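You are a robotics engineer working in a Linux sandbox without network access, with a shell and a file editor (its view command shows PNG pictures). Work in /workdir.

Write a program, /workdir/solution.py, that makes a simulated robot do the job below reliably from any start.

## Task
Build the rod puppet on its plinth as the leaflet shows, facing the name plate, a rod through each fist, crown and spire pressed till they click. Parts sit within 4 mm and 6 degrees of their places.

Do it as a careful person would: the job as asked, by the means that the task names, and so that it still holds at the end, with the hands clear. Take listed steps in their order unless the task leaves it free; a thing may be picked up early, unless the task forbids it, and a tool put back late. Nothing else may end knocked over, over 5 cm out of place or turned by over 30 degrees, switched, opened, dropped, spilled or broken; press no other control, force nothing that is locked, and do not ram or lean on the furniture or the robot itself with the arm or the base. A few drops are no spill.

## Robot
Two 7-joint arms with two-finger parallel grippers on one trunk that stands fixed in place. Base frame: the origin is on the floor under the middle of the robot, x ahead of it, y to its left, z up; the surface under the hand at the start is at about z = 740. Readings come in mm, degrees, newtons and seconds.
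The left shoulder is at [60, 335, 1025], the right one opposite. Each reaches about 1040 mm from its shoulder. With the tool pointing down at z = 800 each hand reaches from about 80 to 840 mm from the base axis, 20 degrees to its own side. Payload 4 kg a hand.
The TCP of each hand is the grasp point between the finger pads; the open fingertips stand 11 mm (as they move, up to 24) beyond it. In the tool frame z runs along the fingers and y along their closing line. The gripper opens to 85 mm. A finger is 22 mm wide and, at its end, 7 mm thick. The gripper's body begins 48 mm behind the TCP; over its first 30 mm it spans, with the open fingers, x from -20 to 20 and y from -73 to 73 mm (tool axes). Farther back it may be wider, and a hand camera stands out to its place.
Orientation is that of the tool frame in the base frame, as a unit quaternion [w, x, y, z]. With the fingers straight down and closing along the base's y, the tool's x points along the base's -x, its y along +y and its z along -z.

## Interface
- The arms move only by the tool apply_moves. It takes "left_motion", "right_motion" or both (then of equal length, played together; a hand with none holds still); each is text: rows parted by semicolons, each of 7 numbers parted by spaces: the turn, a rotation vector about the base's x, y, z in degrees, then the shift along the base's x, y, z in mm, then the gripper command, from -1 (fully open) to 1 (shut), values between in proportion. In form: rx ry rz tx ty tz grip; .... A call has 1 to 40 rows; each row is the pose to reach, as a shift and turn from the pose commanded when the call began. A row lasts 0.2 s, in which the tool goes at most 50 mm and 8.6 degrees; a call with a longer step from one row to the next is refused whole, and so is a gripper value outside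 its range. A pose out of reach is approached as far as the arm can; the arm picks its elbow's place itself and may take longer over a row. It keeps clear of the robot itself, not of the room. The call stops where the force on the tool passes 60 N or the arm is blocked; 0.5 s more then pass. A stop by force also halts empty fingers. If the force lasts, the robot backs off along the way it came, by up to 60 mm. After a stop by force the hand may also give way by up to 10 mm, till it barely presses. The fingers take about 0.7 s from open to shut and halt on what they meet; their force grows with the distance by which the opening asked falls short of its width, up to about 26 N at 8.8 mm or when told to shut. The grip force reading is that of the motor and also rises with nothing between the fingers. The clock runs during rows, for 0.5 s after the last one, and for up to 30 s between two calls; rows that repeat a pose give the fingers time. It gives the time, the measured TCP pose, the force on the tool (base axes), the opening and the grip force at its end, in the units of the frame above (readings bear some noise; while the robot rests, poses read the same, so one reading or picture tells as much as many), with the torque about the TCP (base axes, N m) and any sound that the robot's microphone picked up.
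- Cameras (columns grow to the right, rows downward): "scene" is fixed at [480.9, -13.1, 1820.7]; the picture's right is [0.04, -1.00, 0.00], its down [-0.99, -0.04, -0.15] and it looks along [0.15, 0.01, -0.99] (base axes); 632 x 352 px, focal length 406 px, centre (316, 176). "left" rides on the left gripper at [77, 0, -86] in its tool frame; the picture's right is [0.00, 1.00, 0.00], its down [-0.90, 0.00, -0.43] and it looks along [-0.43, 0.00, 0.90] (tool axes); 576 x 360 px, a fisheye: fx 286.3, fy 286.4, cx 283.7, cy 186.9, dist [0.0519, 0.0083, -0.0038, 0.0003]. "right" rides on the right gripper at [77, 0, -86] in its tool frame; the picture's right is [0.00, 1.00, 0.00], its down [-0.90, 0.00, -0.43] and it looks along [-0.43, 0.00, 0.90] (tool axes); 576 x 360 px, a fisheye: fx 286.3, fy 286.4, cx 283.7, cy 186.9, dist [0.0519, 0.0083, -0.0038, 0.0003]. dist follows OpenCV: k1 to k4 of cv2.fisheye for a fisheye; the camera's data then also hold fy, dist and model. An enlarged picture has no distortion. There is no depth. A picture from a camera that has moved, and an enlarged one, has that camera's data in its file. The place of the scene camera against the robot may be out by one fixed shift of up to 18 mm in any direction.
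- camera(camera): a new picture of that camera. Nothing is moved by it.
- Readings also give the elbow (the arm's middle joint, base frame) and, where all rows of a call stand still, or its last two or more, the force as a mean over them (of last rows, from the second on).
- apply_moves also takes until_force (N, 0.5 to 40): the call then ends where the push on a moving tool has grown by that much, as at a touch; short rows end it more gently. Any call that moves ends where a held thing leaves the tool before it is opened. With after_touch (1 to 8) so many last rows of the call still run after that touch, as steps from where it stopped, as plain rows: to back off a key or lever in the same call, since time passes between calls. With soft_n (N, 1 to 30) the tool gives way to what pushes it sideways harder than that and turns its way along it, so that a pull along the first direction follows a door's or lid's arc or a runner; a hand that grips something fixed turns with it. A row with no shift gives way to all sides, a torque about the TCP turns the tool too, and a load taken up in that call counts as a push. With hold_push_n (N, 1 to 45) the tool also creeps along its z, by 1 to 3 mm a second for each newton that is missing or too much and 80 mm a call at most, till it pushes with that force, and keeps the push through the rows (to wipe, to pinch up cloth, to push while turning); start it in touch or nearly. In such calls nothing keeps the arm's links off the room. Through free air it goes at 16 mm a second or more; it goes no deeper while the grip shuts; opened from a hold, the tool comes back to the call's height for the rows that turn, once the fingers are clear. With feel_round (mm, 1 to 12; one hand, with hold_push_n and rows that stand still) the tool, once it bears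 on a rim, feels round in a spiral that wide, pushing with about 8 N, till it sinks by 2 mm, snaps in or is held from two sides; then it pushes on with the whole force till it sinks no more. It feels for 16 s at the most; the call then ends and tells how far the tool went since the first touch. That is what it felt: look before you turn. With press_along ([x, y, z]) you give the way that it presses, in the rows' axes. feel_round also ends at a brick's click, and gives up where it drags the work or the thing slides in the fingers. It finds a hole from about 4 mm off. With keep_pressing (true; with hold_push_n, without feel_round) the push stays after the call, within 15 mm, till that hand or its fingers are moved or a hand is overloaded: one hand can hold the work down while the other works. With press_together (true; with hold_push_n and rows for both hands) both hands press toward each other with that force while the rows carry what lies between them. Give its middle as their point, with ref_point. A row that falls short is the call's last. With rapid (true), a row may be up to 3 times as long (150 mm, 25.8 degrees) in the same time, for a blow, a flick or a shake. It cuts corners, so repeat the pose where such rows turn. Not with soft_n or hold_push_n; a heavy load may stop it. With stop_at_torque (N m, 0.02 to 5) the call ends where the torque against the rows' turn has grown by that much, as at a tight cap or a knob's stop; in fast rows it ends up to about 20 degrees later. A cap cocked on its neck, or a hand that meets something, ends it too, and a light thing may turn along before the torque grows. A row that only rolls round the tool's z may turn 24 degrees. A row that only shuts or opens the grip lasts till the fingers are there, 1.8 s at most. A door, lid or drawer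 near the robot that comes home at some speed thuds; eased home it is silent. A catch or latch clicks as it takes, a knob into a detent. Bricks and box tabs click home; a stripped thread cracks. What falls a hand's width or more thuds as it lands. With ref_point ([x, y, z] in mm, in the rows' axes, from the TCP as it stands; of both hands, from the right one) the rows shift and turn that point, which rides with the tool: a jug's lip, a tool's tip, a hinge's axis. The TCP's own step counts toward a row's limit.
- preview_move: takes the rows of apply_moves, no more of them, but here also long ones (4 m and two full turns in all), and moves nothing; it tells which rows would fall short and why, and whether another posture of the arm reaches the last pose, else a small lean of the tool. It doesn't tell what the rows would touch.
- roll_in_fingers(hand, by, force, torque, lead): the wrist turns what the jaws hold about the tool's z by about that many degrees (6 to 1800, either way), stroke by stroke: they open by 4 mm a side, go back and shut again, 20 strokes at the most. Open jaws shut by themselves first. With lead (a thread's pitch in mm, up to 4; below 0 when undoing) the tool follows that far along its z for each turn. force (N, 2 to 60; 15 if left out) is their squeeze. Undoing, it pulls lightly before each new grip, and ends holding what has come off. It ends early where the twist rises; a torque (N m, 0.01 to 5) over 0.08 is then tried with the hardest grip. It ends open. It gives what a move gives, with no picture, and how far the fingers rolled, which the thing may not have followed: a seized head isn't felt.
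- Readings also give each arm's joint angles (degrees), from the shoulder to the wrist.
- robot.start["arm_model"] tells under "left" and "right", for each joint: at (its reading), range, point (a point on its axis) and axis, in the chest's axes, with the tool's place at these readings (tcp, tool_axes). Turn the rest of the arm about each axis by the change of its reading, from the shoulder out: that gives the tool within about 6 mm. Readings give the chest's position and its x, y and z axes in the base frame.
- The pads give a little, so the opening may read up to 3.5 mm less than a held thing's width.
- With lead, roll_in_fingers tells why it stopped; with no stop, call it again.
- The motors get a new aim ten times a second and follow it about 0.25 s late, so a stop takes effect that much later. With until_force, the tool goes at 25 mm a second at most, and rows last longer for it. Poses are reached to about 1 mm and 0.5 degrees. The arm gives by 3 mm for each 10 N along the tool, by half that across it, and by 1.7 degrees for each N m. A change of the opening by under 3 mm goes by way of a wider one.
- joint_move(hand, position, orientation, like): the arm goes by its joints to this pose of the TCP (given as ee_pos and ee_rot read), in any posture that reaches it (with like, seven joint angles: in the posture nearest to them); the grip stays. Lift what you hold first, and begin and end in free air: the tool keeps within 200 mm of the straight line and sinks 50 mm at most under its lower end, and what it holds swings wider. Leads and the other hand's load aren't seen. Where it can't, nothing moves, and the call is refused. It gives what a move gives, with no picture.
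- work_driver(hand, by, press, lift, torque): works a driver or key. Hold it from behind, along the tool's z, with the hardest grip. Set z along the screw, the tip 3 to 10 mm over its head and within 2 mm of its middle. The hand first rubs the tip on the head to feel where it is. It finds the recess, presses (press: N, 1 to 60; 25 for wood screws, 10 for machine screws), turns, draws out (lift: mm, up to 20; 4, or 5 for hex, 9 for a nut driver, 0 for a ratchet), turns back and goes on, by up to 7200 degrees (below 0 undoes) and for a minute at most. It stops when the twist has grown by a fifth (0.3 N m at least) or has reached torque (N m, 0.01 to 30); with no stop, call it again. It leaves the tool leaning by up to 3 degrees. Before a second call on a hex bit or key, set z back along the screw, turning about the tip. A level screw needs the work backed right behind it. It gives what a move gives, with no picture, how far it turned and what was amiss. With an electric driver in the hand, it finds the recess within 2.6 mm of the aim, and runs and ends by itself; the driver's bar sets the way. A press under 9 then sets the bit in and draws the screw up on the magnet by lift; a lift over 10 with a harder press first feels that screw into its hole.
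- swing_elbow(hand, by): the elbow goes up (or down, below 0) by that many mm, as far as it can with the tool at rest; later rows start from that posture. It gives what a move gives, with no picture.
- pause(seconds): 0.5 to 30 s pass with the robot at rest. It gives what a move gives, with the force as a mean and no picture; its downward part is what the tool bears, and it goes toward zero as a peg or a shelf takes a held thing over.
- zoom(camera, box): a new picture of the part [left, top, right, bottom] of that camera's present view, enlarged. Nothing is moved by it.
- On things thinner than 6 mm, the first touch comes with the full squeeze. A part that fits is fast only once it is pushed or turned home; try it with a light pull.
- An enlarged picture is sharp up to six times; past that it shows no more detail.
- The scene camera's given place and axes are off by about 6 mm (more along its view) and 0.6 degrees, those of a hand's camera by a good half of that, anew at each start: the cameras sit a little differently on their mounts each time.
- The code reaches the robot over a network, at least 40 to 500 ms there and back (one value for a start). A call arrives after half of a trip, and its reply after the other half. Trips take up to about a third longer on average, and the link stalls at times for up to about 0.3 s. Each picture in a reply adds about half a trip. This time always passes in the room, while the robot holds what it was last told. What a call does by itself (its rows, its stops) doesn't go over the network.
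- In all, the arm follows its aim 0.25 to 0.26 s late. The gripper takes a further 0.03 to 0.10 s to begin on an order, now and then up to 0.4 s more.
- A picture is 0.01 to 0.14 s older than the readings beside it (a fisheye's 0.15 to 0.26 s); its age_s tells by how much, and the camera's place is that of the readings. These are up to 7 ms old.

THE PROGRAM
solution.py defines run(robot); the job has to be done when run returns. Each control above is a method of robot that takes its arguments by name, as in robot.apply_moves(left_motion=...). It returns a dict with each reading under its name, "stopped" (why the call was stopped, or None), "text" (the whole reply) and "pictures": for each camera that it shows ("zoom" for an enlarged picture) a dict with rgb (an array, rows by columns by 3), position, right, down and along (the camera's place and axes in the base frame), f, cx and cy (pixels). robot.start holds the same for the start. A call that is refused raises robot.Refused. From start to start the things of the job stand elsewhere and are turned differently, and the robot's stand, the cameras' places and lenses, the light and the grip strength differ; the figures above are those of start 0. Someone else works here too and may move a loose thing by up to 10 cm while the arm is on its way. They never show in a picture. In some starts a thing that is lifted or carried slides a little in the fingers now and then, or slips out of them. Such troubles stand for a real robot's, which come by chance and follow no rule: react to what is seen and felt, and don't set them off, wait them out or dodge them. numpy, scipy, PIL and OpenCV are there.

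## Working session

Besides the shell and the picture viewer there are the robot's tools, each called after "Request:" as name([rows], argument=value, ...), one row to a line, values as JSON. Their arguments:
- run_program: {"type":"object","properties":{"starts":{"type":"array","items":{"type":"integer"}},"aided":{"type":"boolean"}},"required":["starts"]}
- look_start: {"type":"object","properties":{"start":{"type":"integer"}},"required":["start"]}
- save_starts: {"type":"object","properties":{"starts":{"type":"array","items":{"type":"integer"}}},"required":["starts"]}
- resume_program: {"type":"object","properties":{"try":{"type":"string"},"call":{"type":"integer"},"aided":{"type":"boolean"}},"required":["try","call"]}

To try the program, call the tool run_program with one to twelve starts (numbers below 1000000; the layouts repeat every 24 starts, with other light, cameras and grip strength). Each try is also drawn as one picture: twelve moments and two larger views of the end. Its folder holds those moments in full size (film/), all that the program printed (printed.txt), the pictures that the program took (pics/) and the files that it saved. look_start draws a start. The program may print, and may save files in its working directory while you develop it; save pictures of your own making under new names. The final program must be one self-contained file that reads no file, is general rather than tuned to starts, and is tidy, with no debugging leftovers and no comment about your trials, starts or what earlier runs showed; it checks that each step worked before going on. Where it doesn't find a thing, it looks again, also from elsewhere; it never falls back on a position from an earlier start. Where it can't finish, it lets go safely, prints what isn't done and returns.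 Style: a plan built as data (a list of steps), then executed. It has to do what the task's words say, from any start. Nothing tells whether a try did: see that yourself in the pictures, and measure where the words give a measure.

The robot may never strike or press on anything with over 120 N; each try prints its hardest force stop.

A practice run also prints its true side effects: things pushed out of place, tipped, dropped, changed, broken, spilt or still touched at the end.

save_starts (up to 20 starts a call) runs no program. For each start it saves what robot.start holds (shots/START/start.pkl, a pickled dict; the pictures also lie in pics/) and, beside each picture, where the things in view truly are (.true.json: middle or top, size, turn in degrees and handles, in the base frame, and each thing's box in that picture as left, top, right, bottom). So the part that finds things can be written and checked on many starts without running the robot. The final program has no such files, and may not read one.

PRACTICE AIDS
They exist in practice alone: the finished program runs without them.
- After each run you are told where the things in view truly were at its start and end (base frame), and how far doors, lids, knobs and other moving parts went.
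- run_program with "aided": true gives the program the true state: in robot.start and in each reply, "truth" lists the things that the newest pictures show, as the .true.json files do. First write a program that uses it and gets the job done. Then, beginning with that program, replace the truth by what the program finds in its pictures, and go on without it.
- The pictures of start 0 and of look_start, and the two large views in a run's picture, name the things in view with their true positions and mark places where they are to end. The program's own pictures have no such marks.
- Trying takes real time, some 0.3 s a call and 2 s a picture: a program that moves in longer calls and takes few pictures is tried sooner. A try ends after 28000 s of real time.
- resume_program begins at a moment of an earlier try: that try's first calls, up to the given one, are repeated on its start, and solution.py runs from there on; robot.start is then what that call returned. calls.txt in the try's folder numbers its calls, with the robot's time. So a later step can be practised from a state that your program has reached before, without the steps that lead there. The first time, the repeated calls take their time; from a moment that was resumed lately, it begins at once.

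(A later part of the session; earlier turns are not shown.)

```bash
cd /workdir; cat src/40_vision.py src/50_room.py
```

```text
# ------------------------------------------------------------------------------------------ vision

@dataclass(eq=False)
class Body:
    """A thing in the room; its pose is None while it isn't known."""
    name: str
    shape: Shape
    pose: np.ndarray = None

    @property
    def centre(self):
        return place(self.pose, self.shape.centre)

    def distance(self, points):
        return self.shape.distance((points - self.pose[:3, 3]) @ self.pose[:3, :3])


def camera_pose(picture):
    R = np.stack([picture["right"], picture["down"], picture["along"]], 1)
    return pose(picture["position"], Rotation.from_matrix(R).as_matrix())


def to_pixels(lens, eye, points):
    """Pixel indices of points in a camera with this lens at this pose."""
    T = inv(eye).astype(points.dtype)
    x, y, z = T[:3, :3] @ points.reshape(-1, 3).T + T[:3, 3:]
    if lens.get("model") == "fisheye":
        r = np.sqrt(x * x + y * y + 1e-12)
        t = np.arctan2(r, z)
        k1, k2, k3, k4 = map(float, lens["dist"])
        s = np.minimum(t, 1.5) ** 2
        scale = t * (1 + s * (k1 + s * (k2 + s * (k3 + s * k4)))) / r
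    else:
        scale = 1 / np.maximum(z, 1e-3)
    return np.stack([lens["cx"] - 0.5 + lens["f"] * x * scale,
                     lens["cy"] - 0.5 + lens.get("fy", lens["f"]) * y * scale], -1).reshape(*points.shape[:-1], 2)


# Each colour as a line from its lit to its shaded look: log red/green, log green/blue and log
# brightness, all against those of the table top.
PALETTE = [(BLUE, (0, 0, 0.2), (0.03, 0.03, -0.7)), (WOOD, (0.26, 0.37, 0.55), (0.33, 0.5, -0.4)),
           (RED, (0.55, 0.11, 0.35), (1.0, 0.16, -0.2)), (RED, (0.9, 0.12, -0.9), (1.35, 0.25, -0.3)),
           (GOLD, (0.31, 0.62, 0.45), (0.42, 1.3, 0)), (GOLD, (0.38, 0.8, -0.4), (0.5, 1.3, -0.5)),
           (GREEN, (-0.08, 0.22, -0.1), (-0.28, 0.4, -0.6)), (GREEN, (-0.18, 0.35, -0.8), (0.12, 0.56, -0.9)),
           (WHITE, (0.16, 0.17, 0.75), (0.27, 0.35, -0.15)), (BLACK, (0.17, 0.12, -0.45), (0.22, 0.2, -1.4)),
           (BROWN, (0.48, 0.3, 0), (0.64, 0.6, -0.4)), (BROWN, (0.55, 0.35, -0.7), (0.7, 0.55, -1.1)),
           (CANE, (0.28, 0.48, 0.4), (0.37, 0.7, -0.5))]


def tone(rgb):
    r, g, b = np.moveaxis(np.log(np.asarray(rgb, np.float32) + 8), -1, 0)
    return np.stack([r - g, g - b, (r + g + b) / 3], -1)


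def colour_table(table_tone):
    """For every rgb // 4, the colours that it may be under the light that gives the table this tone."""
    scale = np.array([0.05, 0.07, 0.3], np.float32)
    tones = tone(np.indices((64,) * 3).reshape(3, -1).T * 4 + 1.5) / scale
    misses = []
    for _, lit, shaded in PALETTE:
        logs = (table_tone + np.linspace(lit, shaded, 30)) @ [[2 / 3, -1 / 3, -1 / 3], [1 / 3, 1 / 3, -2 / 3], [1, 1, 1]]
        looks = tone(np.minimum(np.exp(logs) - 8, 254)) / scale
        misses.append(np.sqrt(abs(np.sum(tones ** 2, 1) + np.min(np.sum(looks ** 2, 1)[:, None] - 2 * looks @ tones.T, 0))))
    likely = np.array(misses) < np.minimum(np.min(misses, 0) + 0.7, 5)
    bits = np.array([colour for colour, _, _ in PALETTE], np.uint16)[:, None]
    return (np.bitwise_or.reduce(likely * bits) | np.uint16(SEEN)).reshape(64, 64, 64)


class View:
    """A picture with its camera and the spheres of the robot that stood in its way."""

    def __init__(self, picture, camera, screens):
        self.lens, self.rgb, self.camera = picture, picture["rgb"], camera
        self.size = np.array(self.rgb.shape[1::-1])
        self.given = camera_pose(picture)
        self.pose = self.given @ camera.correction
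        corner = angle(self.ray([-0.5, -0.5]), self.ray(self.size / 2)) + 8
        rays = screens[:, :3] - self.eye
        spans = np.degrees(np.arcsin(np.minimum(screens[:, 3] / norm(rays, axis=1), 1)))
        self.screens = screens[angle(rays, self.ray(self.size / 2)) < corner + spans]

    @property
    def eye(self):
        return self.pose[:3, 3]

    def ray(self, pixel):
        """The rough direction in which a pixel looks."""
        offset = (np.asarray(pixel) - [self.lens["cx"], self.lens["cy"]]) / self.lens["f"]
        depth = norm(offset) / np.tan(norm(offset) + 1e-9) if self.lens.get("model") == "fisheye" else 1
        return self.pose[:3, :3] @ unit([*offset, depth + 1e-9])

    def project(self, points):
        return to_pixels(self.lens, self.pose, points)

    def holds(self, pixels, border=0):
        inside = (pixels >= border) & (pixels <= self.size - 1 - border)
        return inside[..., 0] & inside[..., 1]

    def table_tones(self):
        spots = np.stack(np.meshgrid(np.arange(520, 880, 12), np.arange(-520, 450, 12), TABLE_Z), -1).reshape(-1, 3)
        pixels = np.rint(self.project(spots)).astype(int)
        columns, rows = pixels[self.holds(pixels)].T
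        return tone(self.rgb[rows, columns])

    @cached_property
    def colours(self):
        """The colours that each pixel may be; 0 where the robot covers it."""
        r, g, b = np.moveaxis(cv2.GaussianBlur(self.rgb, (0, 0), 0.7) // 4, -1, 0)
        colours = self.camera.colour_table[r, g, b]
        for x, y, z, radius in self.screens:
            ray = np.array([x, y, z]) - self.eye
            if angle(ray, self.pose[:3, 2]) + math.degrees(radius / norm(ray)) < 80:
                rim = self.project(np.array([x, y, z]) + 1.1 * radius * CIRCLE[::4] @ axes_from(ray, [0.6, 0.48, 0.64]).T[:2])
                cv2.fillConvexPoly(colours, np.rint(rim).astype(np.int32), 0)
        return colours

    def colours_without(self, bodies):
        """The pixels' colours, but 0 where one of these bodies accounts for them.  Wood only loses
        its colour, as other things may lie on it; the printed leaflet may show any colour."""
        covered = np.zeros(self.colours.shape, np.uint16)
        for body in bodies:
            for rings, colours in body.shape.solids:
                corners = place(body.pose, rings.reshape(-1, 3))
                own = SEEN if body.shape is LEAFLET else int(np.bitwise_or.reduce(colours, None))
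                if body.shape is LEAFLET:
                    corners = place(body.pose, LEAFLET.cloud)
                corners = corners[angle(corners - self.eye, self.pose[:3, 2]) < 70]
                if len(corners) > 2:
                    hull = cv2.convexHull(np.rint(self.project(corners)).astype(np.int32))
                    x, y, width, height = cv2.boundingRect(hull)
                    patch = covered[max(y - 3, 0):max(y + height + 3, 0), max(x - 3, 0):max(x + width + 3, 0)]
                    if patch.size:
                        solid, hull = np.zeros_like(patch), hull - [max(x - 3, 0), max(y - 3, 0)]
                        patch |= cv2.polylines(cv2.fillConvexPoly(solid, hull, own), [hull], True, own, 4)
        wooden = covered & (WOOD | BROWN)
        return (self.colours & ~wooden) * (self.colours & (covered ^ wooden) == 0)


def sample(image, pixels):
    """The image's values at the nearest pixels; 0 outside."""
    flat = np.clip(pixels, -9, 2000).astype(np.float32).reshape(-1, pixels.shape[-2], 2)
    return np.concatenate([cv2.remap(image, flat[i:i + 30000], None, cv2.INTER_NEAREST)
                           for i in range(0, len(flat), 30000)]).reshape(pixels.shape[:-1])


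def hidden(points, eye, bodies, screens, graze=0.1):
    """Which of the points a body or a sphere (x, y, z, radius) hides from the eye."""
    rays, length = unit(eye - points), norm(eye - points, axis=1)
    covered = np.zeros(len(points), bool)
    if len(screens):
        centres = screens[:, :3] - eye
        along = -rays @ centres.T
        covered = np.any((np.sum(centres ** 2, 1) - along ** 2 < screens[:, 3] ** 2)
                         & (along > 0) & (along < length[:, None] + 0.5 * screens[:, 3]), 1)
    for body in bodies:
        centre, reach = body.centre - eye, body.shape.radius + graze
        along = length + rays @ centre
        live = np.flatnonzero(~covered & (along > -reach) & (centre @ centre - (rays @ centre) ** 2 < reach ** 2))
        gone = np.maximum(along[live] - reach, 0)
        while len(live):
            free = body.distance(points[live] + gone[:, None] * rays[live])
            hit = free < graze
            covered[live[hit]] = True
            gone = gone + np.maximum(free, 0.7 * body.shape.cell)
            on = ~hit & (gone < np.minimum(along[live] + reach, length[live]))
            live, gone = live[on], gone[on]
    return covered


def outline(body, view, bodies, count=350):
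    """Points on the edges of a body that show in a view, their outward normals across the line of
    sight, their colours, and the length of edge that each stands for."""
    middle, run, n1, n2, line, colour = body.shape.edges
    sight = unit(place(inv(body.pose), view.eye) - middle)
    a, b = np.einsum("ij,ij->i", n1, sight), np.einsum("ij,ij->i", n2, sight)
    rim = a * b < 0
    pick = np.flatnonzero(rim | line & (np.minimum(a, b) > 0.02))
    pick = pick[view.holds(view.project(place(body.pose, middle[pick])), 4)]
    if len(pick) < 5:
        return (), (), (), 0
    length = np.cumsum(norm(np.cross(run[pick], sight[pick]), axis=1))
    pick = pick[np.unique(np.searchsorted(length, (np.arange(count) + 0.5) * length[-1] / count))]
    outward = unit(n1[pick] + n2[pick])
    across = unit(np.cross(run[pick], sight[pick]))
    across *= np.where(np.sum(across * outward, 1) < 0, -1, 1)[:, None]
    off = np.where(rim[pick, None], across, outward + 0.5 * sight[pick]) * 1.5 * body.shape.cell
    seen = pick[keep := ~hidden(place(body.pose, middle[pick] + off), view.eye, bodies, view.screens)]
    return (place(body.pose, middle[seen]), across[keep] @ body.pose[:3, :3].T,
            np.where(rim[seen], colour[seen], 0), length[-1] / len(pick))


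GAMMA = 1.8
LIGHT = (np.arange(256, dtype=np.float32) / 255) ** GAMMA


def smooth(rows, width):
    return cv2.GaussianBlur(rows, (2 * math.ceil(2.5 * width) + 1, 1), width, borderType=cv2.BORDER_REPLICATE)


class Probe:
    """The edge strengths of a picture along short lines across a body's outline."""
    SAMPLES = 81

    def __init__(self, body, view, bodies, reach):
        self.points, self.normals, colours, self.piece = outline(body, view, bodies)
        if not len(self.points):
            return
        self.pixels, self.rim = view.project(self.points), colours > 0
        self.across = view.project(self.points + self.normals) - self.pixels
        run = unit(view.project(self.points + np.cross(self.normals, unit(view.eye - self.points))) - self.pixels)
        pixel = 1 / np.median(norm(self.across, axis=1))
        self.blur = max(0.15, 0.8 * pixel)
        self.offsets = np.linspace(-1, 1, self.SAMPLES) * (max(reach, 4 * self.blur) + 3 * self.blur)
        self.step = self.offsets[1] - self.offsets[0]
        lines = self.pixels[:, None] + self.offsets[:, None] * self.across[:, None]
        light = sum(LIGHT[cv2.remap(view.rgb, (lines + k * run[:, None]).astype(np.float32), None, cv2.INTER_LINEAR,
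                                    borderMode=cv2.BORDER_REPLICATE)] for k in (-2.2, -0.7, 0.7, 2.2)) / 4
        width = max(1.2 * pixel / self.step, 0.8)
        slope = np.gradient(smooth(light, width), axis=1) * 2.5 * math.hypot(width, 0.9 * pixel / self.step)
        r, g, b = np.moveaxis(slope / (GAMMA * (smooth(light, 4 * width) + 0.05)), -1, 0)
        self.slope = np.sqrt(((r + g + b) / 3) ** 2 + 0.45 * ((r - g) ** 2 + (g - b) ** 2 + (b - r) ** 2))
        self.strength = self.slope / (self.slope + 0.12)
        own = (sample(view.colours, lines) & colours[:, None] > 0).astype(np.float32)
        span = max(1, round(1.5 * self.blur / self.step))
        own = np.pad(ndimage.uniform_filter1d(own, 2 * span + 1, axis=1), ((0, 0), (2 * span, 2 * span)), "edge")
        within, without = own[:, :self.SAMPLES], own[:, -self.SAMPLES:]
        self.fitting = np.where(colours[:, None] > 0, 0.25 + 0.75 * within * (1 - 0.5 * without), 0.7)

    def levers(self, about):
        """How far each point moves along its normal for a shift (mm) and a turn (degrees)."""
        return np.c_[self.normals, np.radians(np.cross(self.points - about, self.normals))]

    def peaks(self, width):
        """For each line the offset and strength of the likeliest edge."""
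        s = self.slope
        is_peak = (s[:, 1:-1] >= s[:, :-2]) & (s[:, 1:-1] > s[:, 2:])
        merit = is_peak * (self.strength * self.fitting)[:, 1:-1] / (1 + (self.offsets[1:-1] / width) ** 2)
        rows, k = np.arange(len(s)), merit.argmax(1) + 1
        a, b, c = s[rows, k - 1], s[rows, k], s[rows, k + 1]
        offset = self.offsets[k] + self.step * np.clip((a - c) / (2 * np.minimum(a - 2 * b + c, -1e-9)), -1, 1)
        trust = np.clip((b - 0.025) / 0.1, 0, 1) * np.minimum(1.6 * self.fitting[rows, k], 1)
        return offset, trust * is_peak[rows, k - 1]


@dataclass
class Fit:
    """How well a fitted body matches the pictures: the share of its outline that lies on edges, the
    length of outline in sight, and the information on its shift and turn about its centre.  'errors'
    are its rows of a square root of the covariance of all that was fitted together."""
    match: float
    length: float
    information: np.ndarray
    errors: np.ndarray
    centre: np.ndarray

    def errors_at(self, point):
        return self.errors[:3] + lever(point - self.centre) @ self.errors[3:]


def lever(arm):
    """The matrix that tells how a small turn moves the end of an arm."""
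    return np.radians(np.cross(np.eye(3), arm)).T


def nudged(T, change, about):
    return shifted(turned(T, change[3:], about), change[:3])


def spread(shift, turn, axes=np.eye(3), arm=np.zeros(3)):
    """A square root of the covariance of a shift and a turn whose deviations lie along these axes,
    for a centre that lies at the end of an arm from the pivot."""
    return np.block([[axes * shift, lever(arm) @ axes * turn], [np.zeros((3, 3)), axes * turn]])


def coarse_fit(bodies, views, everything, root, rng):
    """The shift and turn within a spread by which the bodies' outlines gather the most edge, and how much."""
    shape = bodies[0].shape
    reach = float(np.clip(2.5 * (norm(root[:3], 2) + 0.012 * shape.radius * norm(root[3:], 2)), 2, 6 + 6 * shape.cell))
    probes = [p for body in bodies for view in views if len((p := Probe(body, view, everything, reach)).points)]
    if not probes:
        return np.zeros(6), 0.0
    levers = np.vstack([p.levers(bodies[0].centre) / p.step for p in probes]) @ root
    strength = np.vstack([p.strength * p.fitting for p in probes])
    strength -= strength.mean(1, keepdims=True)
    strength[:, [0, -1]] = 0
    rows = np.arange(len(levers))[::max(1, len(levers) // 300)]
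    tries = rng.normal(size=(1500, 6)) * rng.uniform(0.1, 1.2, (1500, 1))
    for blur, jitter in ((4, 0.35), (3, 0.2), (2, 0.1), (1, 0.05), (0.7, 0)):
        columns = np.clip(tries @ levers[rows].T + Probe.SAMPLES / 2, 0, Probe.SAMPLES - 1).astype(int)
        soft = smooth(ndimage.maximum_filter1d(strength[rows], int(blur + 1), axis=1), blur)
        score = soft[np.arange(len(rows)), columns].mean(1) - 0.002 * np.sum(tries ** 2, 1)
        best = tries[np.argsort(-score)[:25]]
        tries = np.vstack([best, np.repeat(best, 30, 0) + jitter * rng.normal(size=(750, 6))])
    return root @ best[0], score.max()


def fit(spreads, views, others=(), play=0.5):
    """Fits the poses of bodies, each within its spread, to the edges in the views.  Every camera may
    be out of place by about the play, so that bodies seen together are placed truly against each other,
    and every outline may be swollen by about the blur."""
    bodies = list(spreads)
    everything = bodies + [b for b in others if b not in spreads]
    rng = np.random.default_rng(0)
    movers = bodies + list(views)
    pivots = [b.shape.centre for b in bodies] + [np.zeros(3)] * len(views)
    roots = [*spreads.values()] + [spread(play, 0.14 * play)] * len(views)
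    starts, blocks = [m.pose for m in movers], np.arange(6 * len(movers)).reshape(-1, 6)
    for share in (1, 0.35):
        for body in bodies:
            body.pose = nudged(body.pose, coarse_fit([body], views, everything, spreads[body] * share, rng)[0], body.centre)
        for view in views if play > 1 else ():
            root = spread([play, play, 0], 0, axes_from(bodies[0].centre - view.eye, view.pose[:3, 1]))
            view.pose = shifted(view.pose, -coarse_fit(bodies, [view], everything, root * share, rng)[0][:3])
    for width in (1.0, 0.6, 0.4, 0.3):
        H, g, tally = np.zeros((blocks.size,) * 2), np.zeros(blocks.size), np.zeros((len(bodies), 2))
        for mover, pivot, root, start, own in zip(movers, pivots, roots, starts, blocks):
            drift = np.r_[place(mover.pose, pivot) - place(start, pivot), rotvec(mover.pose[:3, :3] @ start[:3, :3].T)]
            H[np.ix_(own, own)] = np.linalg.inv(root @ root.T)
            g[own] = -H[np.ix_(own, own)] @ drift
        for (i, body), (k, view) in itertools.product(enumerate(bodies), enumerate(views, len(bodies))):
            probe = Probe(body, view, everything, 3 * width)
            if len(probe.points):
                tolerance = max(width, 1.5 * probe.blur)
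                offset, trust = probe.peaks(tolerance)
                J = np.zeros((len(offset), len(g)))
                J[:, blocks[i]], J[:, blocks[k]] = probe.levers(body.centre), -probe.levers(view.eye)
                weight = trust / (1 + (offset / tolerance) ** 2) ** 2 * probe.piece / 6 / probe.blur ** 2
                swell, firmness = weight * probe.rim, weight @ probe.rim + probe.blur ** -2
                H += J.T @ (J * weight[:, None]) - np.outer(swell @ J, swell @ J) / firmness
                g += J.T @ (offset * weight) - (swell @ J) * (swell @ offset) / firmness
                tally[i] += probe.piece * np.array([np.sum(trust * (abs(offset) < 0.3 + 1.5 * probe.blur)), len(trust)])
        for mover, pivot, change in zip(movers, pivots, np.linalg.solve(H, g).reshape(-1, 6)):
            mover.pose = nudged(mover.pose, change, place(mover.pose, pivot))
    for view, start in zip(views, starts[len(bodies):]):
        view.fitted, view.pose = view.pose, start
    errors = np.linalg.cholesky(np.linalg.inv(H))
    return {body: Fit(on_edges / max(length, 1e-9), length, H[np.ix_(own, own)], errors[own], body.centre)
            for body, (on_edges, length), own in zip(bodies, tally, blocks)}


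def calibrate(body, sightings):
    """Sets the cameras' corrections and the pose of a level body so that they agree best with
    sightings, each a view and the pose and fit that the body had in that view alone."""
    cameras = list(dict.fromkeys(view.camera for view, _, _ in sightings))
    sigmas = np.r_[100, 100, 1.5, 0.1, 0.1, 30, np.tile(np.repeat([4, 0.5], 3), len(cameras))]
    prior = np.r_[0, 0, TABLE_Z - body.shape.low[2] - body.pose[2, 3], swing(body.pose[:3, 2], Z), np.concatenate(
        [np.r_[-c.correction[:3, 3], -rotvec(c.correction[:3, :3])] for c in cameras])]
    rows = []
    for view, seen, found in sightings:
        J, R, sight = np.zeros((6, len(sigmas))), view.pose[:3, :3], body.centre - view.eye
        k = 6 + 6 * cameras.index(view.camera)
        J[:, :6], J[:, k:k + 6] = np.eye(6), -spread(1, 1, R, sight)
        miss = np.r_[place(seen, body.shape.centre) - body.centre, rotvec(seen[:3, :3] @ body.pose[:3, :3].T)]
        bias = spread(norm(sight) * np.array([5e-4, 5e-4, 3e-3]), [0.4, 0.4, 0.06], axes_from(sight, R[:, 1]))
        rows.append((J, miss, np.linalg.inv(np.linalg.inv(found.information) + bias @ bias.T)))
    change, trust = None, np.ones(len(rows))
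    for _ in range(6):
        H = np.diag(sigmas ** -2.0) + sum(t * J.T @ W @ J for t, (J, _, W) in zip(trust, rows))
        change = np.linalg.solve(H, prior / sigmas ** 2 + sum(t * J.T @ W @ miss for t, (J, miss, W) in zip(trust, rows)))
        trust = np.array([1 / (1 + (J @ change - miss) @ W @ (J @ change - miss) / 12) for J, miss, W in rows])
    body.pose = nudged(body.pose, change[:6], body.centre)
    for camera, own in zip(cameras, change[6:].reshape(-1, 6)):
        camera.correction = camera.correction @ pose(own[:3], rot(own[3:]))

# ------------------------------------------------------------------------------- room and clearance

WALL_POINT, WALL_NORMAL = np.array([400, -600, 0.0]), heading(81)
TRUNK = np.array([(0, 0, z, 150) for z in (750, 870, 990)] + [(-60, 0, z, 110) for z in (1110, 1230, 1350)]
                 + [(60, y, z, 60) for y in (-335, 335) for z in (780, 860, 940)], float)


class Trouble(Exception):
    """Something didn't go as planned."""


class NoWay(Trouble):
    """A hand can't get to where it should."""


class Lost(Trouble):
    """A thing isn't where it was thought to be."""


class Stuck(Trouble):
    """A part is held in a way that is of no use."""


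def finger_end(opening):
    """How far the fingertips stand beyond the TCP."""
    return min(24, math.sqrt(57.15 ** 2 - (opening / 2 - 5) ** 2) - 32)


@lru_cache(maxsize=None)
def gripper(opening):
    """Spheres (x, y, z, radius) that fill a hand in its tool frame."""
    w, e = opening / 2, finger_end(opening)
    knuckle = np.array([55 + opening / 12, -64 - opening / 3.7])
    finger = [(x, w + 3.2, e - z, 3.2) for x in (-8, -2.7, 2.7, 8) for z in (3.2, 9, 15, 21, 27, 34)]
    finger += [(x, w + y, e - 1, 1) for x in (-10, 10) for y in (1, 6)]
    finger += [(x, w + 8, e - z, 4.8) for x in (-3, 3) for z in (9, 16, 23, 30, 36)]
    finger += [(x, w + 16, e - 44, 8) for x in (-6, 6)]
    for t in (0, 0.3, 0.6):
        finger += [(x, w + 6 + t * (6.7 - w), e - 43 - t * (33 + e), 6.5) for x in (-13, 0, 13)]
    for t in (0, 0.33, 0.66, 1):
        finger += [(x, *(1 - t) * np.array([w + 26, e - 48]) + t * knuckle, 9) for x in (-7, 7)]
    finger += [(x, 11, -60, 11) for x in (-6, 6)] + [(0, 22, -82, 20), (0, 42, -82, 14), (58, 27, -151, 25)]
    body = [(0, 0, -115, 41), (0, 0, -145, 44), (0, 0, -180, 47), (0, 0, -220, 47), (0, 0, -260, 48), (0, 0, -305, 56),
            (-40, 0, -92, 18), (-40, 0, -113, 18), (82, 0, -100, 20), (62, 0, -113, 13), (44, 0, -122, 13),
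            (58, 0, -151, 25)]
    return np.vstack([finger, np.array(finger) * [1, -1, 1, 1], body])


def moved(T, spheres):
    centres = place(T, spheres[:, :3])
    return np.concatenate([centres, np.broadcast_to(spheres[:, 3:], centres.shape[:-1] + (1,))], -1)


def apart(spheres, others):
    """The least distance between each set of spheres and one other set."""
    sets = spheres.reshape(-1, *spheres.shape[-2:])
    least = np.empty(len(sets))
    for i, own in enumerate(sets):
        squares = np.sum(own[:, :3] ** 2, 1)[:, None] + np.sum(others[:, :3] ** 2, 1) - 2 * own[:, :3] @ others[:, :3].T
        least[i] = (np.sqrt(np.maximum(squares, 0)) - own[:, 3:] - others[:, 3]).min()
    return least.reshape(spheres.shape[:-2])


def bounds_clearance(points):
    return np.minimum(points[..., 2] - TABLE_Z, (points - WALL_POINT) @ WALL_NORMAL)


def clearance(spheres, bodies, enough=40.0, bounded=True):
    """The least distance of each set of spheres or points from the bodies, the table and the wall."""
    points, radii = spheres[..., :3].reshape(-1, 3), spheres[..., 3:].sum(-1).ravel()
    free = np.minimum(bounds_clearance(points) - radii, enough) if bounded else np.full(len(points), enough)
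    squares = np.sum(points ** 2, 1)
    for body in bodies:
        centre = body.centre
        near = squares - 2 * points @ centre + centre @ centre < (body.shape.radius + radii + enough) ** 2
        if near.any():
            free[near] = np.minimum(free[near], body.distance(points[near]) - radii[near])
    return free.reshape(spheres.shape[:-1]).min(-1)
```

```bash
cd /workdir; cat src/55_hand.py src/90_plan.py
```

```text
# ------------------------------------------------------------------------------------------- hands

TRANSIT_MARGIN = 28.0
LINKS = 12
EMPTY = 2.5


class Hand:
    """One arm with its gripper and camera."""

    def __init__(self, robot, side, things):
        self.robot, self.side, self.things = robot, side, things
        self.chain = Chain(robot.start["arm_model"][side], np.array(robot.start["chest position"]))
        self.other = self.load = self.hold = None
        self.read(robot.start)
        self.aim, self.opening = self.tool, 85.0
        self.camera = Camera(self)

    def read(self, reply):
        w, x, y, z = reply[f"{self.side}_ee_rot"]
        self.tool = pose(reply[f"{self.side}_ee_pos"], Rotation.from_quat([x, y, z, w]).as_matrix())
        self.q = np.array(reply[f"{self.side}_joint angles"], float)
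        self.force = np.array(reply[f"{self.side}_force"], float)
        self.width = reply[f"{self.side}_width"]
        if self.load:
            self.load.pose = self.tool @ self.hold

    def call(self, control, **arguments):
        reply = control(**arguments)
        self.other.read(reply)
        self.read(reply)
        for hand in (self, self.other):
            if hand.load and hand.width < EMPTY:
                lost, hand.load, hand.aim = hand.load, None, hand.tool
                lost.pose = None
                raise Lost(f"the {lost.name} slipped out of the fingers")
        return reply

    def rest(self, seconds=0.5):
        return self.call(self.robot.pause, seconds=seconds)

    @property
    def obstacles(self):
        return [b for b in self.things if b.pose is not None and b is not self.load and b is not self.other.load]

    def spheres(self, q=None, tool=None, loaded=True):
        """The spheres of arm, hand and load: as they are now, or in these postures."""
        if q is None:
            q, tool = self.q, self.tool
        own, elbow, wrist = self.chain.forward(q)
        shares = np.linspace(0, 1, 7)[:, None]
        elbow, wrist = elbow[..., None, :], wrist[..., None, :]
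        links = np.concatenate([self.chain.shoulder + shares[1:] * (elbow - self.chain.shoulder),
                                elbow + shares[1:] * (wrist - elbow)], -2)
        links = np.concatenate([links, np.full(links.shape[:-1] + (1,), 55.0)], -1)
        carried = gripper(round(min(85, max(self.width, 0))))
        if self.load and loaded:
            cloud = self.load.shape.cloud
            cloud = cloud[::max(1, len(cloud) // 80)]
            carried = np.vstack([carried, np.c_[place(self.hold, cloud), np.full(len(cloud), 2.0)]])
        return np.concatenate([links, moved(own if tool is None else tool, carried)], -2)

    def clearance(self, q, tool=None):
        spheres = self.spheres(q, tool)
        return np.minimum.reduce([clearance(spheres, self.obstacles), apart(spheres, self.other.spheres()),
                                  apart(spheres[..., 6:, :], TRUNK)])

    def efforts(self, ways):
        """For each way (a few tool poses) and posture: what it costs, and the joint angles along it."""
        q = self.chain.postures(ways)
        elbow = self.chain.forward(q)[1]
        cost = self.chain.strain(q) + np.tile((SWIVELS - 15) / 70, 2) ** 2
        cost += np.clip(120 - bounds_clearance(elbow), 0, None) / 40
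        cost[(bounds_clearance(elbow) < 70) | (elbow[..., 1] * self.chain.outward < 60) | (elbow[..., 2] < 960)] = np.inf
        steps = abs(np.diff(q, axis=1, append=q[:, -1:])).max((1, 3))
        return np.where(steps < 50, cost.max(1), np.inf), np.swapaxes(q, 1, 2)

    def choices(self, ways, costs, margin, avoid=None):
        """The ways whose start is clear by the margin and whose arm is clear all along, the cheapest
        first: their number, and the joint angles and spheres along them."""
        costs = np.broadcast_to(costs, len(ways))
        rows = np.argsort(costs)[:min(1500, np.isfinite(costs).sum())]
        if not len(rows):
            return
        effort, q = self.efforts(ways[rows])
        effort = effort + abs(q[:, :, 0] - self.q).max(-1) / 70 + costs[rows, None]
        order = np.argsort(effort, axis=None)[:np.isfinite(effort).sum()]
        failures = np.zeros(len(rows))
        for i, k in zip(*np.unravel_index(order, effort.shape)):
            if failures[i] < 8:
                spheres = self.spheres(q[i, k], ways[rows[i]])
                if (avoid is not None and apart(spheres[:, LINKS:], avoid).min() < 0
                        or clearance(spheres[0, LINKS:], self.obstacles) < margin):
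                    failures[i] = np.inf
                elif (clearance(spheres[:, :LINKS], self.obstacles).min() > 15 and apart(spheres[:, 6:], TRUNK).min() > 5
                      and (avoid is None or apart(spheres[:, :LINKS], avoid).min() > 0)):
                    failures[i] += 4
                    yield rows[i], q[i, k], spheres
                else:
                    failures[i] += 1

    def go(self, ways, costs=0.0, margin=4.0, avoid=None):
        """Goes to the start of the cheapest way that it can reach, and tells which that is."""
        other = self.other.spheres() + [0, 0, 0, margin]
        choices = self.choices(ways, costs, margin, other if avoid is None else np.vstack([other, avoid]))
        for i, q, _ in itertools.islice(choices, 6):
            if max(gap(ways[i, 0], self.tool)) < 1.5 or self._travel(ways[i, 0], q[0]):
                return i
        raise NoWay(f"the {self.side} hand finds no clear way")

    def _travel(self, target, goal):
        """Follows a clear route by the joints, in shorter legs where a long one is refused."""
        for longest in (150, 50, 20):
            route = self._route(goal)
            if route is None:
                return False
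            legs = [a + (b - a) * share for a, b in zip(route, route[1:])
                    for share in np.linspace(0, 1, math.ceil(abs(b - a).max() / longest + 1e-6) + 1)[1:]]
            try:
                for q in legs[:-1]:
                    self._joint_move(self.chain.forward(q)[0], q)
                self._joint_move(target, goal)
                return True
            except self.robot.Refused:
                continue
        return False

    def _route(self, goal):
        """Postures from here to the goal with clear straight ways between them, or None."""
        error = self.tool[:3, 3] - self.chain.forward(self.q)[0][:3, 3]
        ends = [(self.tool, self.clearance(self.q, self.tool)), (self.chain.forward(goal)[0], self.clearance(goal))]

        def clear(a, b):
            q = np.linspace(a, b, int(abs(b - a).max() / 1.5) + 3)
            tools = shifted(self.chain.forward(q)[0], error * np.exp(-abs(q - self.q).max(1, keepdims=True) / 20))
            way = tools[:, :3, 3]
            if (way[:, 2].min() < min(way[0, 2], way[-1, 2]) - 35
                    or norm(way - np.linspace(way[0], way[-1], len(q)), axis=1).max() > 170):
                return False
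            need = np.minimum(TRANSIT_MARGIN, np.min([free - 2 + 0.2 * norm(way - end[:3, 3], axis=1)
                                                      for end, free in ends], 0))
            return all(np.all(self.clearance(q[k::3], tools[k::3]) >= need[k::3]) for k in range(3))

        if clear(self.q, goal):
            return [self.q, goal]
        nodes = [self.q, goal]
        for q, (end, _) in zip(nodes[:2], ends):
            backs = [shifted(end, up * Z - back * end[:3, 2]) for up in (0, 50, 120, 220) for back in (0, 50, 120)]
            options = self.chain.postures(np.array(backs[1:]))
            nodes += list(options[np.arange(len(options)), norm(options - q, axis=-1).argmin(1)])
        rng = np.random.default_rng(0)
        scatter = rng.normal(size=(240, 7)) * rng.uniform(8, 35, (240, 1))
        nodes = np.vstack([nodes, self.q + rng.random((240, 1)) * (goal - self.q) + scatter])
        usable = np.all((nodes > self.chain.limits[:, 0] + 5) & (nodes < self.chain.limits[:, 1] - 5), 1)
        usable &= (nodes[:, 1] > 8) & (nodes[:, 3] > 20) & (abs(nodes[:, 5]) > 12)
        usable[usable] = self.clearance(nodes[usable]) > 8
        nodes = nodes[usable | (np.arange(len(nodes)) < 2)]
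        change = nodes[:, None] - nodes
        costs = abs(change).max(-1) + 0.3 * norm(change, axis=-1) + 25
        costs[0, 1], checked = np.inf, set()
        for _ in range(150):
            before = dijkstra(costs, indices=0, return_predecessors=True)[1]
            if before[1] < 0:
                break
            path = [1]
            while path[0]:
                path.insert(0, before[path[0]])
            for leg in zip(path, path[1:]):
                if leg not in checked and not clear(*nodes[list(leg)]):
                    costs[leg] = np.inf
                    costs[:, [i for i in leg if i > 1]] += 6
                    break
                checked.add(leg)
            else:
                return list(nodes[path])
        return None

    def _joint_move(self, target, q):
        x, y, z, w = Rotation.from_matrix(target[:3, :3]).as_quat().tolist()
        reply = self.call(self.robot.joint_move, hand=self.side, position=target[:3, 3].tolist(),
                          orientation=[w, x, y, z], like=q.tolist())
        self.aim = self.tool if reply["stopped"] else target
        if reply["stopped"]:
            raise Trouble(f"the {self.side} arm was stopped: {reply['stopped']}")

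    def slide(self, target=None, opening=None, step=30.0, settle=1, **options):
        """Moves the tool along a straight line, so many mm a row, and sets the fingers."""
        start, target = self.aim, self.aim if target is None else target
        self.opening = self.opening if opening is None else float(np.clip(opening, 0, 85))
        distance, turn = gap(target, start)
        count = min(max(1, math.ceil(distance / step), math.ceil(turn / min(6, step))), 40 - settle)
        way = between(start, target, np.minimum(np.arange(1, count + settle + 1) / count, 1))
        rows = np.c_[rotvec(way[:, :3, :3] @ start[:3, :3].T), way[:, :3, 3] - start[:3, 3],
                     np.full(len(way), 1 - self.opening / 42.5)]
        motion = "; ".join(" ".join(f"{v:.3f}" for v in row) for row in rows)
        reply = self.call(self.robot.apply_moves, **{f"{self.side}_motion": motion}, **options)
        self.aim = target
        if "on the row's line" in (reply["stopped"] or "") and distance > 0.1:
            done = (self.tool[:3, 3] - start[:3, 3]) @ (target[:3, 3] - start[:3, 3]) / distance ** 2
            self.aim = between(start, target, [np.clip(done, 0, 1)])[0]
        elif reply["stopped"]:
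            self.aim = self.tool
        return reply

    def open(self):
        if self.opening < 85 and not self.load:
            self.slide(opening=85)

    def let_go(self):
        """Opens the fingers a little and draws them back along themselves."""
        self.load = None
        self.slide(opening=self.width + FINGER_PLAY, settle=2)
        self.slide(backed(self.aim, [25])[0], step=4, settle=0, until_force=8)
        self.slide(backed(self.aim, [BACK_OFF - 25])[0], step=15)

    def carry(self, target, **options):
        """Moves the load along a straight line to this pose."""
        wanted = target @ inv(self.hold)
        return self.slide(pose(wanted[:3, 3] + self.aim[:3, 3] - self.tool[:3, 3],
                               wanted[:3, :3] @ self.tool[:3, :3].T @ self.aim[:3, :3]), **options)

    def viewpoints(self, point, directions, distances):
        """Tool poses from which the camera sees a point clear of the fingers, at every roll."""
        directions = np.reshape(directions, (-1, 1, 1, 3))
        rolls = rot(Z * np.arange(0, 360, 30.0)[:, None]) @ rot(X * -14)
        eyes = point - directions * np.reshape(distances, (-1, 1, 1))
        return (pose(eyes, axes_from(directions, np.cross(directions, [0.01, 0, 1])) @ rolls)
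                @ inv(self.camera.mount)).reshape(-1, 4, 4)


class Camera:
    """The camera that rides on a hand."""

    def __init__(self, hand):
        self.hand, self.lens = hand, hand.robot.start["pictures"][hand.side]
        self.mount = inv(hand.tool) @ camera_pose(self.lens)
        self.correction, self.colour_table = np.eye(4), None

    def balance(self, views):
        """Learns the camera's colours from the table top, the bluest of what it shows."""
        tones = np.vstack([v.table_tones() for v in views if v.camera is self])
        warmth = tones[:, 0] + tones[:, 1]
        self.colour_table = colour_table(np.median(tones[warmth < np.percentile(warmth, 20) + 0.07], 0))

    @property
    def pose(self):
        return self.hand.tool @ self.mount @ self.correction

    def screens(self):
        """The spheres of the robot that may stand in the way."""
        spheres = np.vstack([h.spheres(loaded=False) for h in (self.hand, self.hand.other)])
        return spheres[norm(spheres[:, :3] - self.pose[:3, 3], axis=1) > spheres[:, 3] + 25]

    def view(self, points=None):
        """A new view: of all, or enlarged to hold the points; None if they are out of sight."""
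        robot, side = self.hand.robot, self.hand.side
        if points is None:
            return View(robot.camera(camera=side)["pictures"][side], self, self.screens())
        size = np.array(self.lens["rgb"].shape[1::-1])
        pixels = to_pixels(self.lens, self.pose, points)
        if not np.all((pixels > 0) & (pixels < size), 1).any():
            return None
        low, high = np.clip(pixels.min(0) - 4, 0, size), np.clip(pixels.max(0) + 4, 0, size)
        half = np.maximum((high - low) / 2, size[0] / 14)
        middle = np.clip((low + high) / 2, half, size - half)
        box = np.rint([*middle - half, *middle + half]).astype(int).tolist()
        return View(robot.zoom(camera=side, box=box)["pictures"]["zoom"], self, self.screens())

# -------------------------------------------------------------------------------------------- plan

@dataclass
class Step:
    """One part and its seat in the puppet's frame.  'through' names what it has to enter on its way
    down, each with the height above the seat at which they meet."""
    name: str
    shape: Shape
    position: tuple
    through: dict
    yaw: float = 0.0
    tenon: bool = False
    clicks: bool = False

    @property
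    def seat(self):
        return pose(self.position, rot(Z * self.yaw))

    @property
    def rise(self):
        return max(self.through.values())

    @property
    def tip(self):
        """The point of the part that goes in first."""
        return -Z * self.rise * self.tenon


PLAN = [
    Step("centre rod", CENTRE_ROD, (0, 0, -25), {"plinth": 25}),
    Step("skirt", SKIRT, (0, 0, 0), {"centre rod": 199}),
    Step("belt", BELT, (0, 0, 95), {"centre rod": 104}),
    Step("torso", TORSO, (0, 0, 109), {"centre rod": 90}),
    Step("wing", WING, (0, 30, 148.8), {"torso": 14}, tenon=True),
    Step("collar", COLLAR, (0, 0, 169), {"centre rod": 30}),
    Step("left upper arm", UPPER_ARM, (28, 0, 162.2), {"torso": 14}, tenon=True),
    Step("right upper arm", UPPER_ARM, (-28, 0, 162.2), {"torso": 14}, yaw=180, tenon=True),
    Step("left forearm", FOREARM, (72, 0, 132.2), {"left upper arm": 14}, tenon=True),
    Step("right forearm", FOREARM, (-72, 0, 132.2), {"right upper arm": 14}, tenon=True),
    Step("left hand rod", HAND_ROD, (72, -50, -25), {"left forearm": 168.7, "plinth": 25}),
    Step("right hand rod", HAND_ROD, (-72, -50, -25), {"right forearm": 168.7, "plinth": 25}),
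    Step("head", HEAD, (0, 0, 180), {"centre rod": 19}),
    Step("crown", CROWN, (0, 0, 236), {"head": 10}, clicks=True),
    Step("spire", SPIRE, (0, 0, 266), {"crown": 9}, clicks=True),
]
SEATS = {"plinth": np.eye(4), **{step.name: step.seat for step in PLAN}}
```

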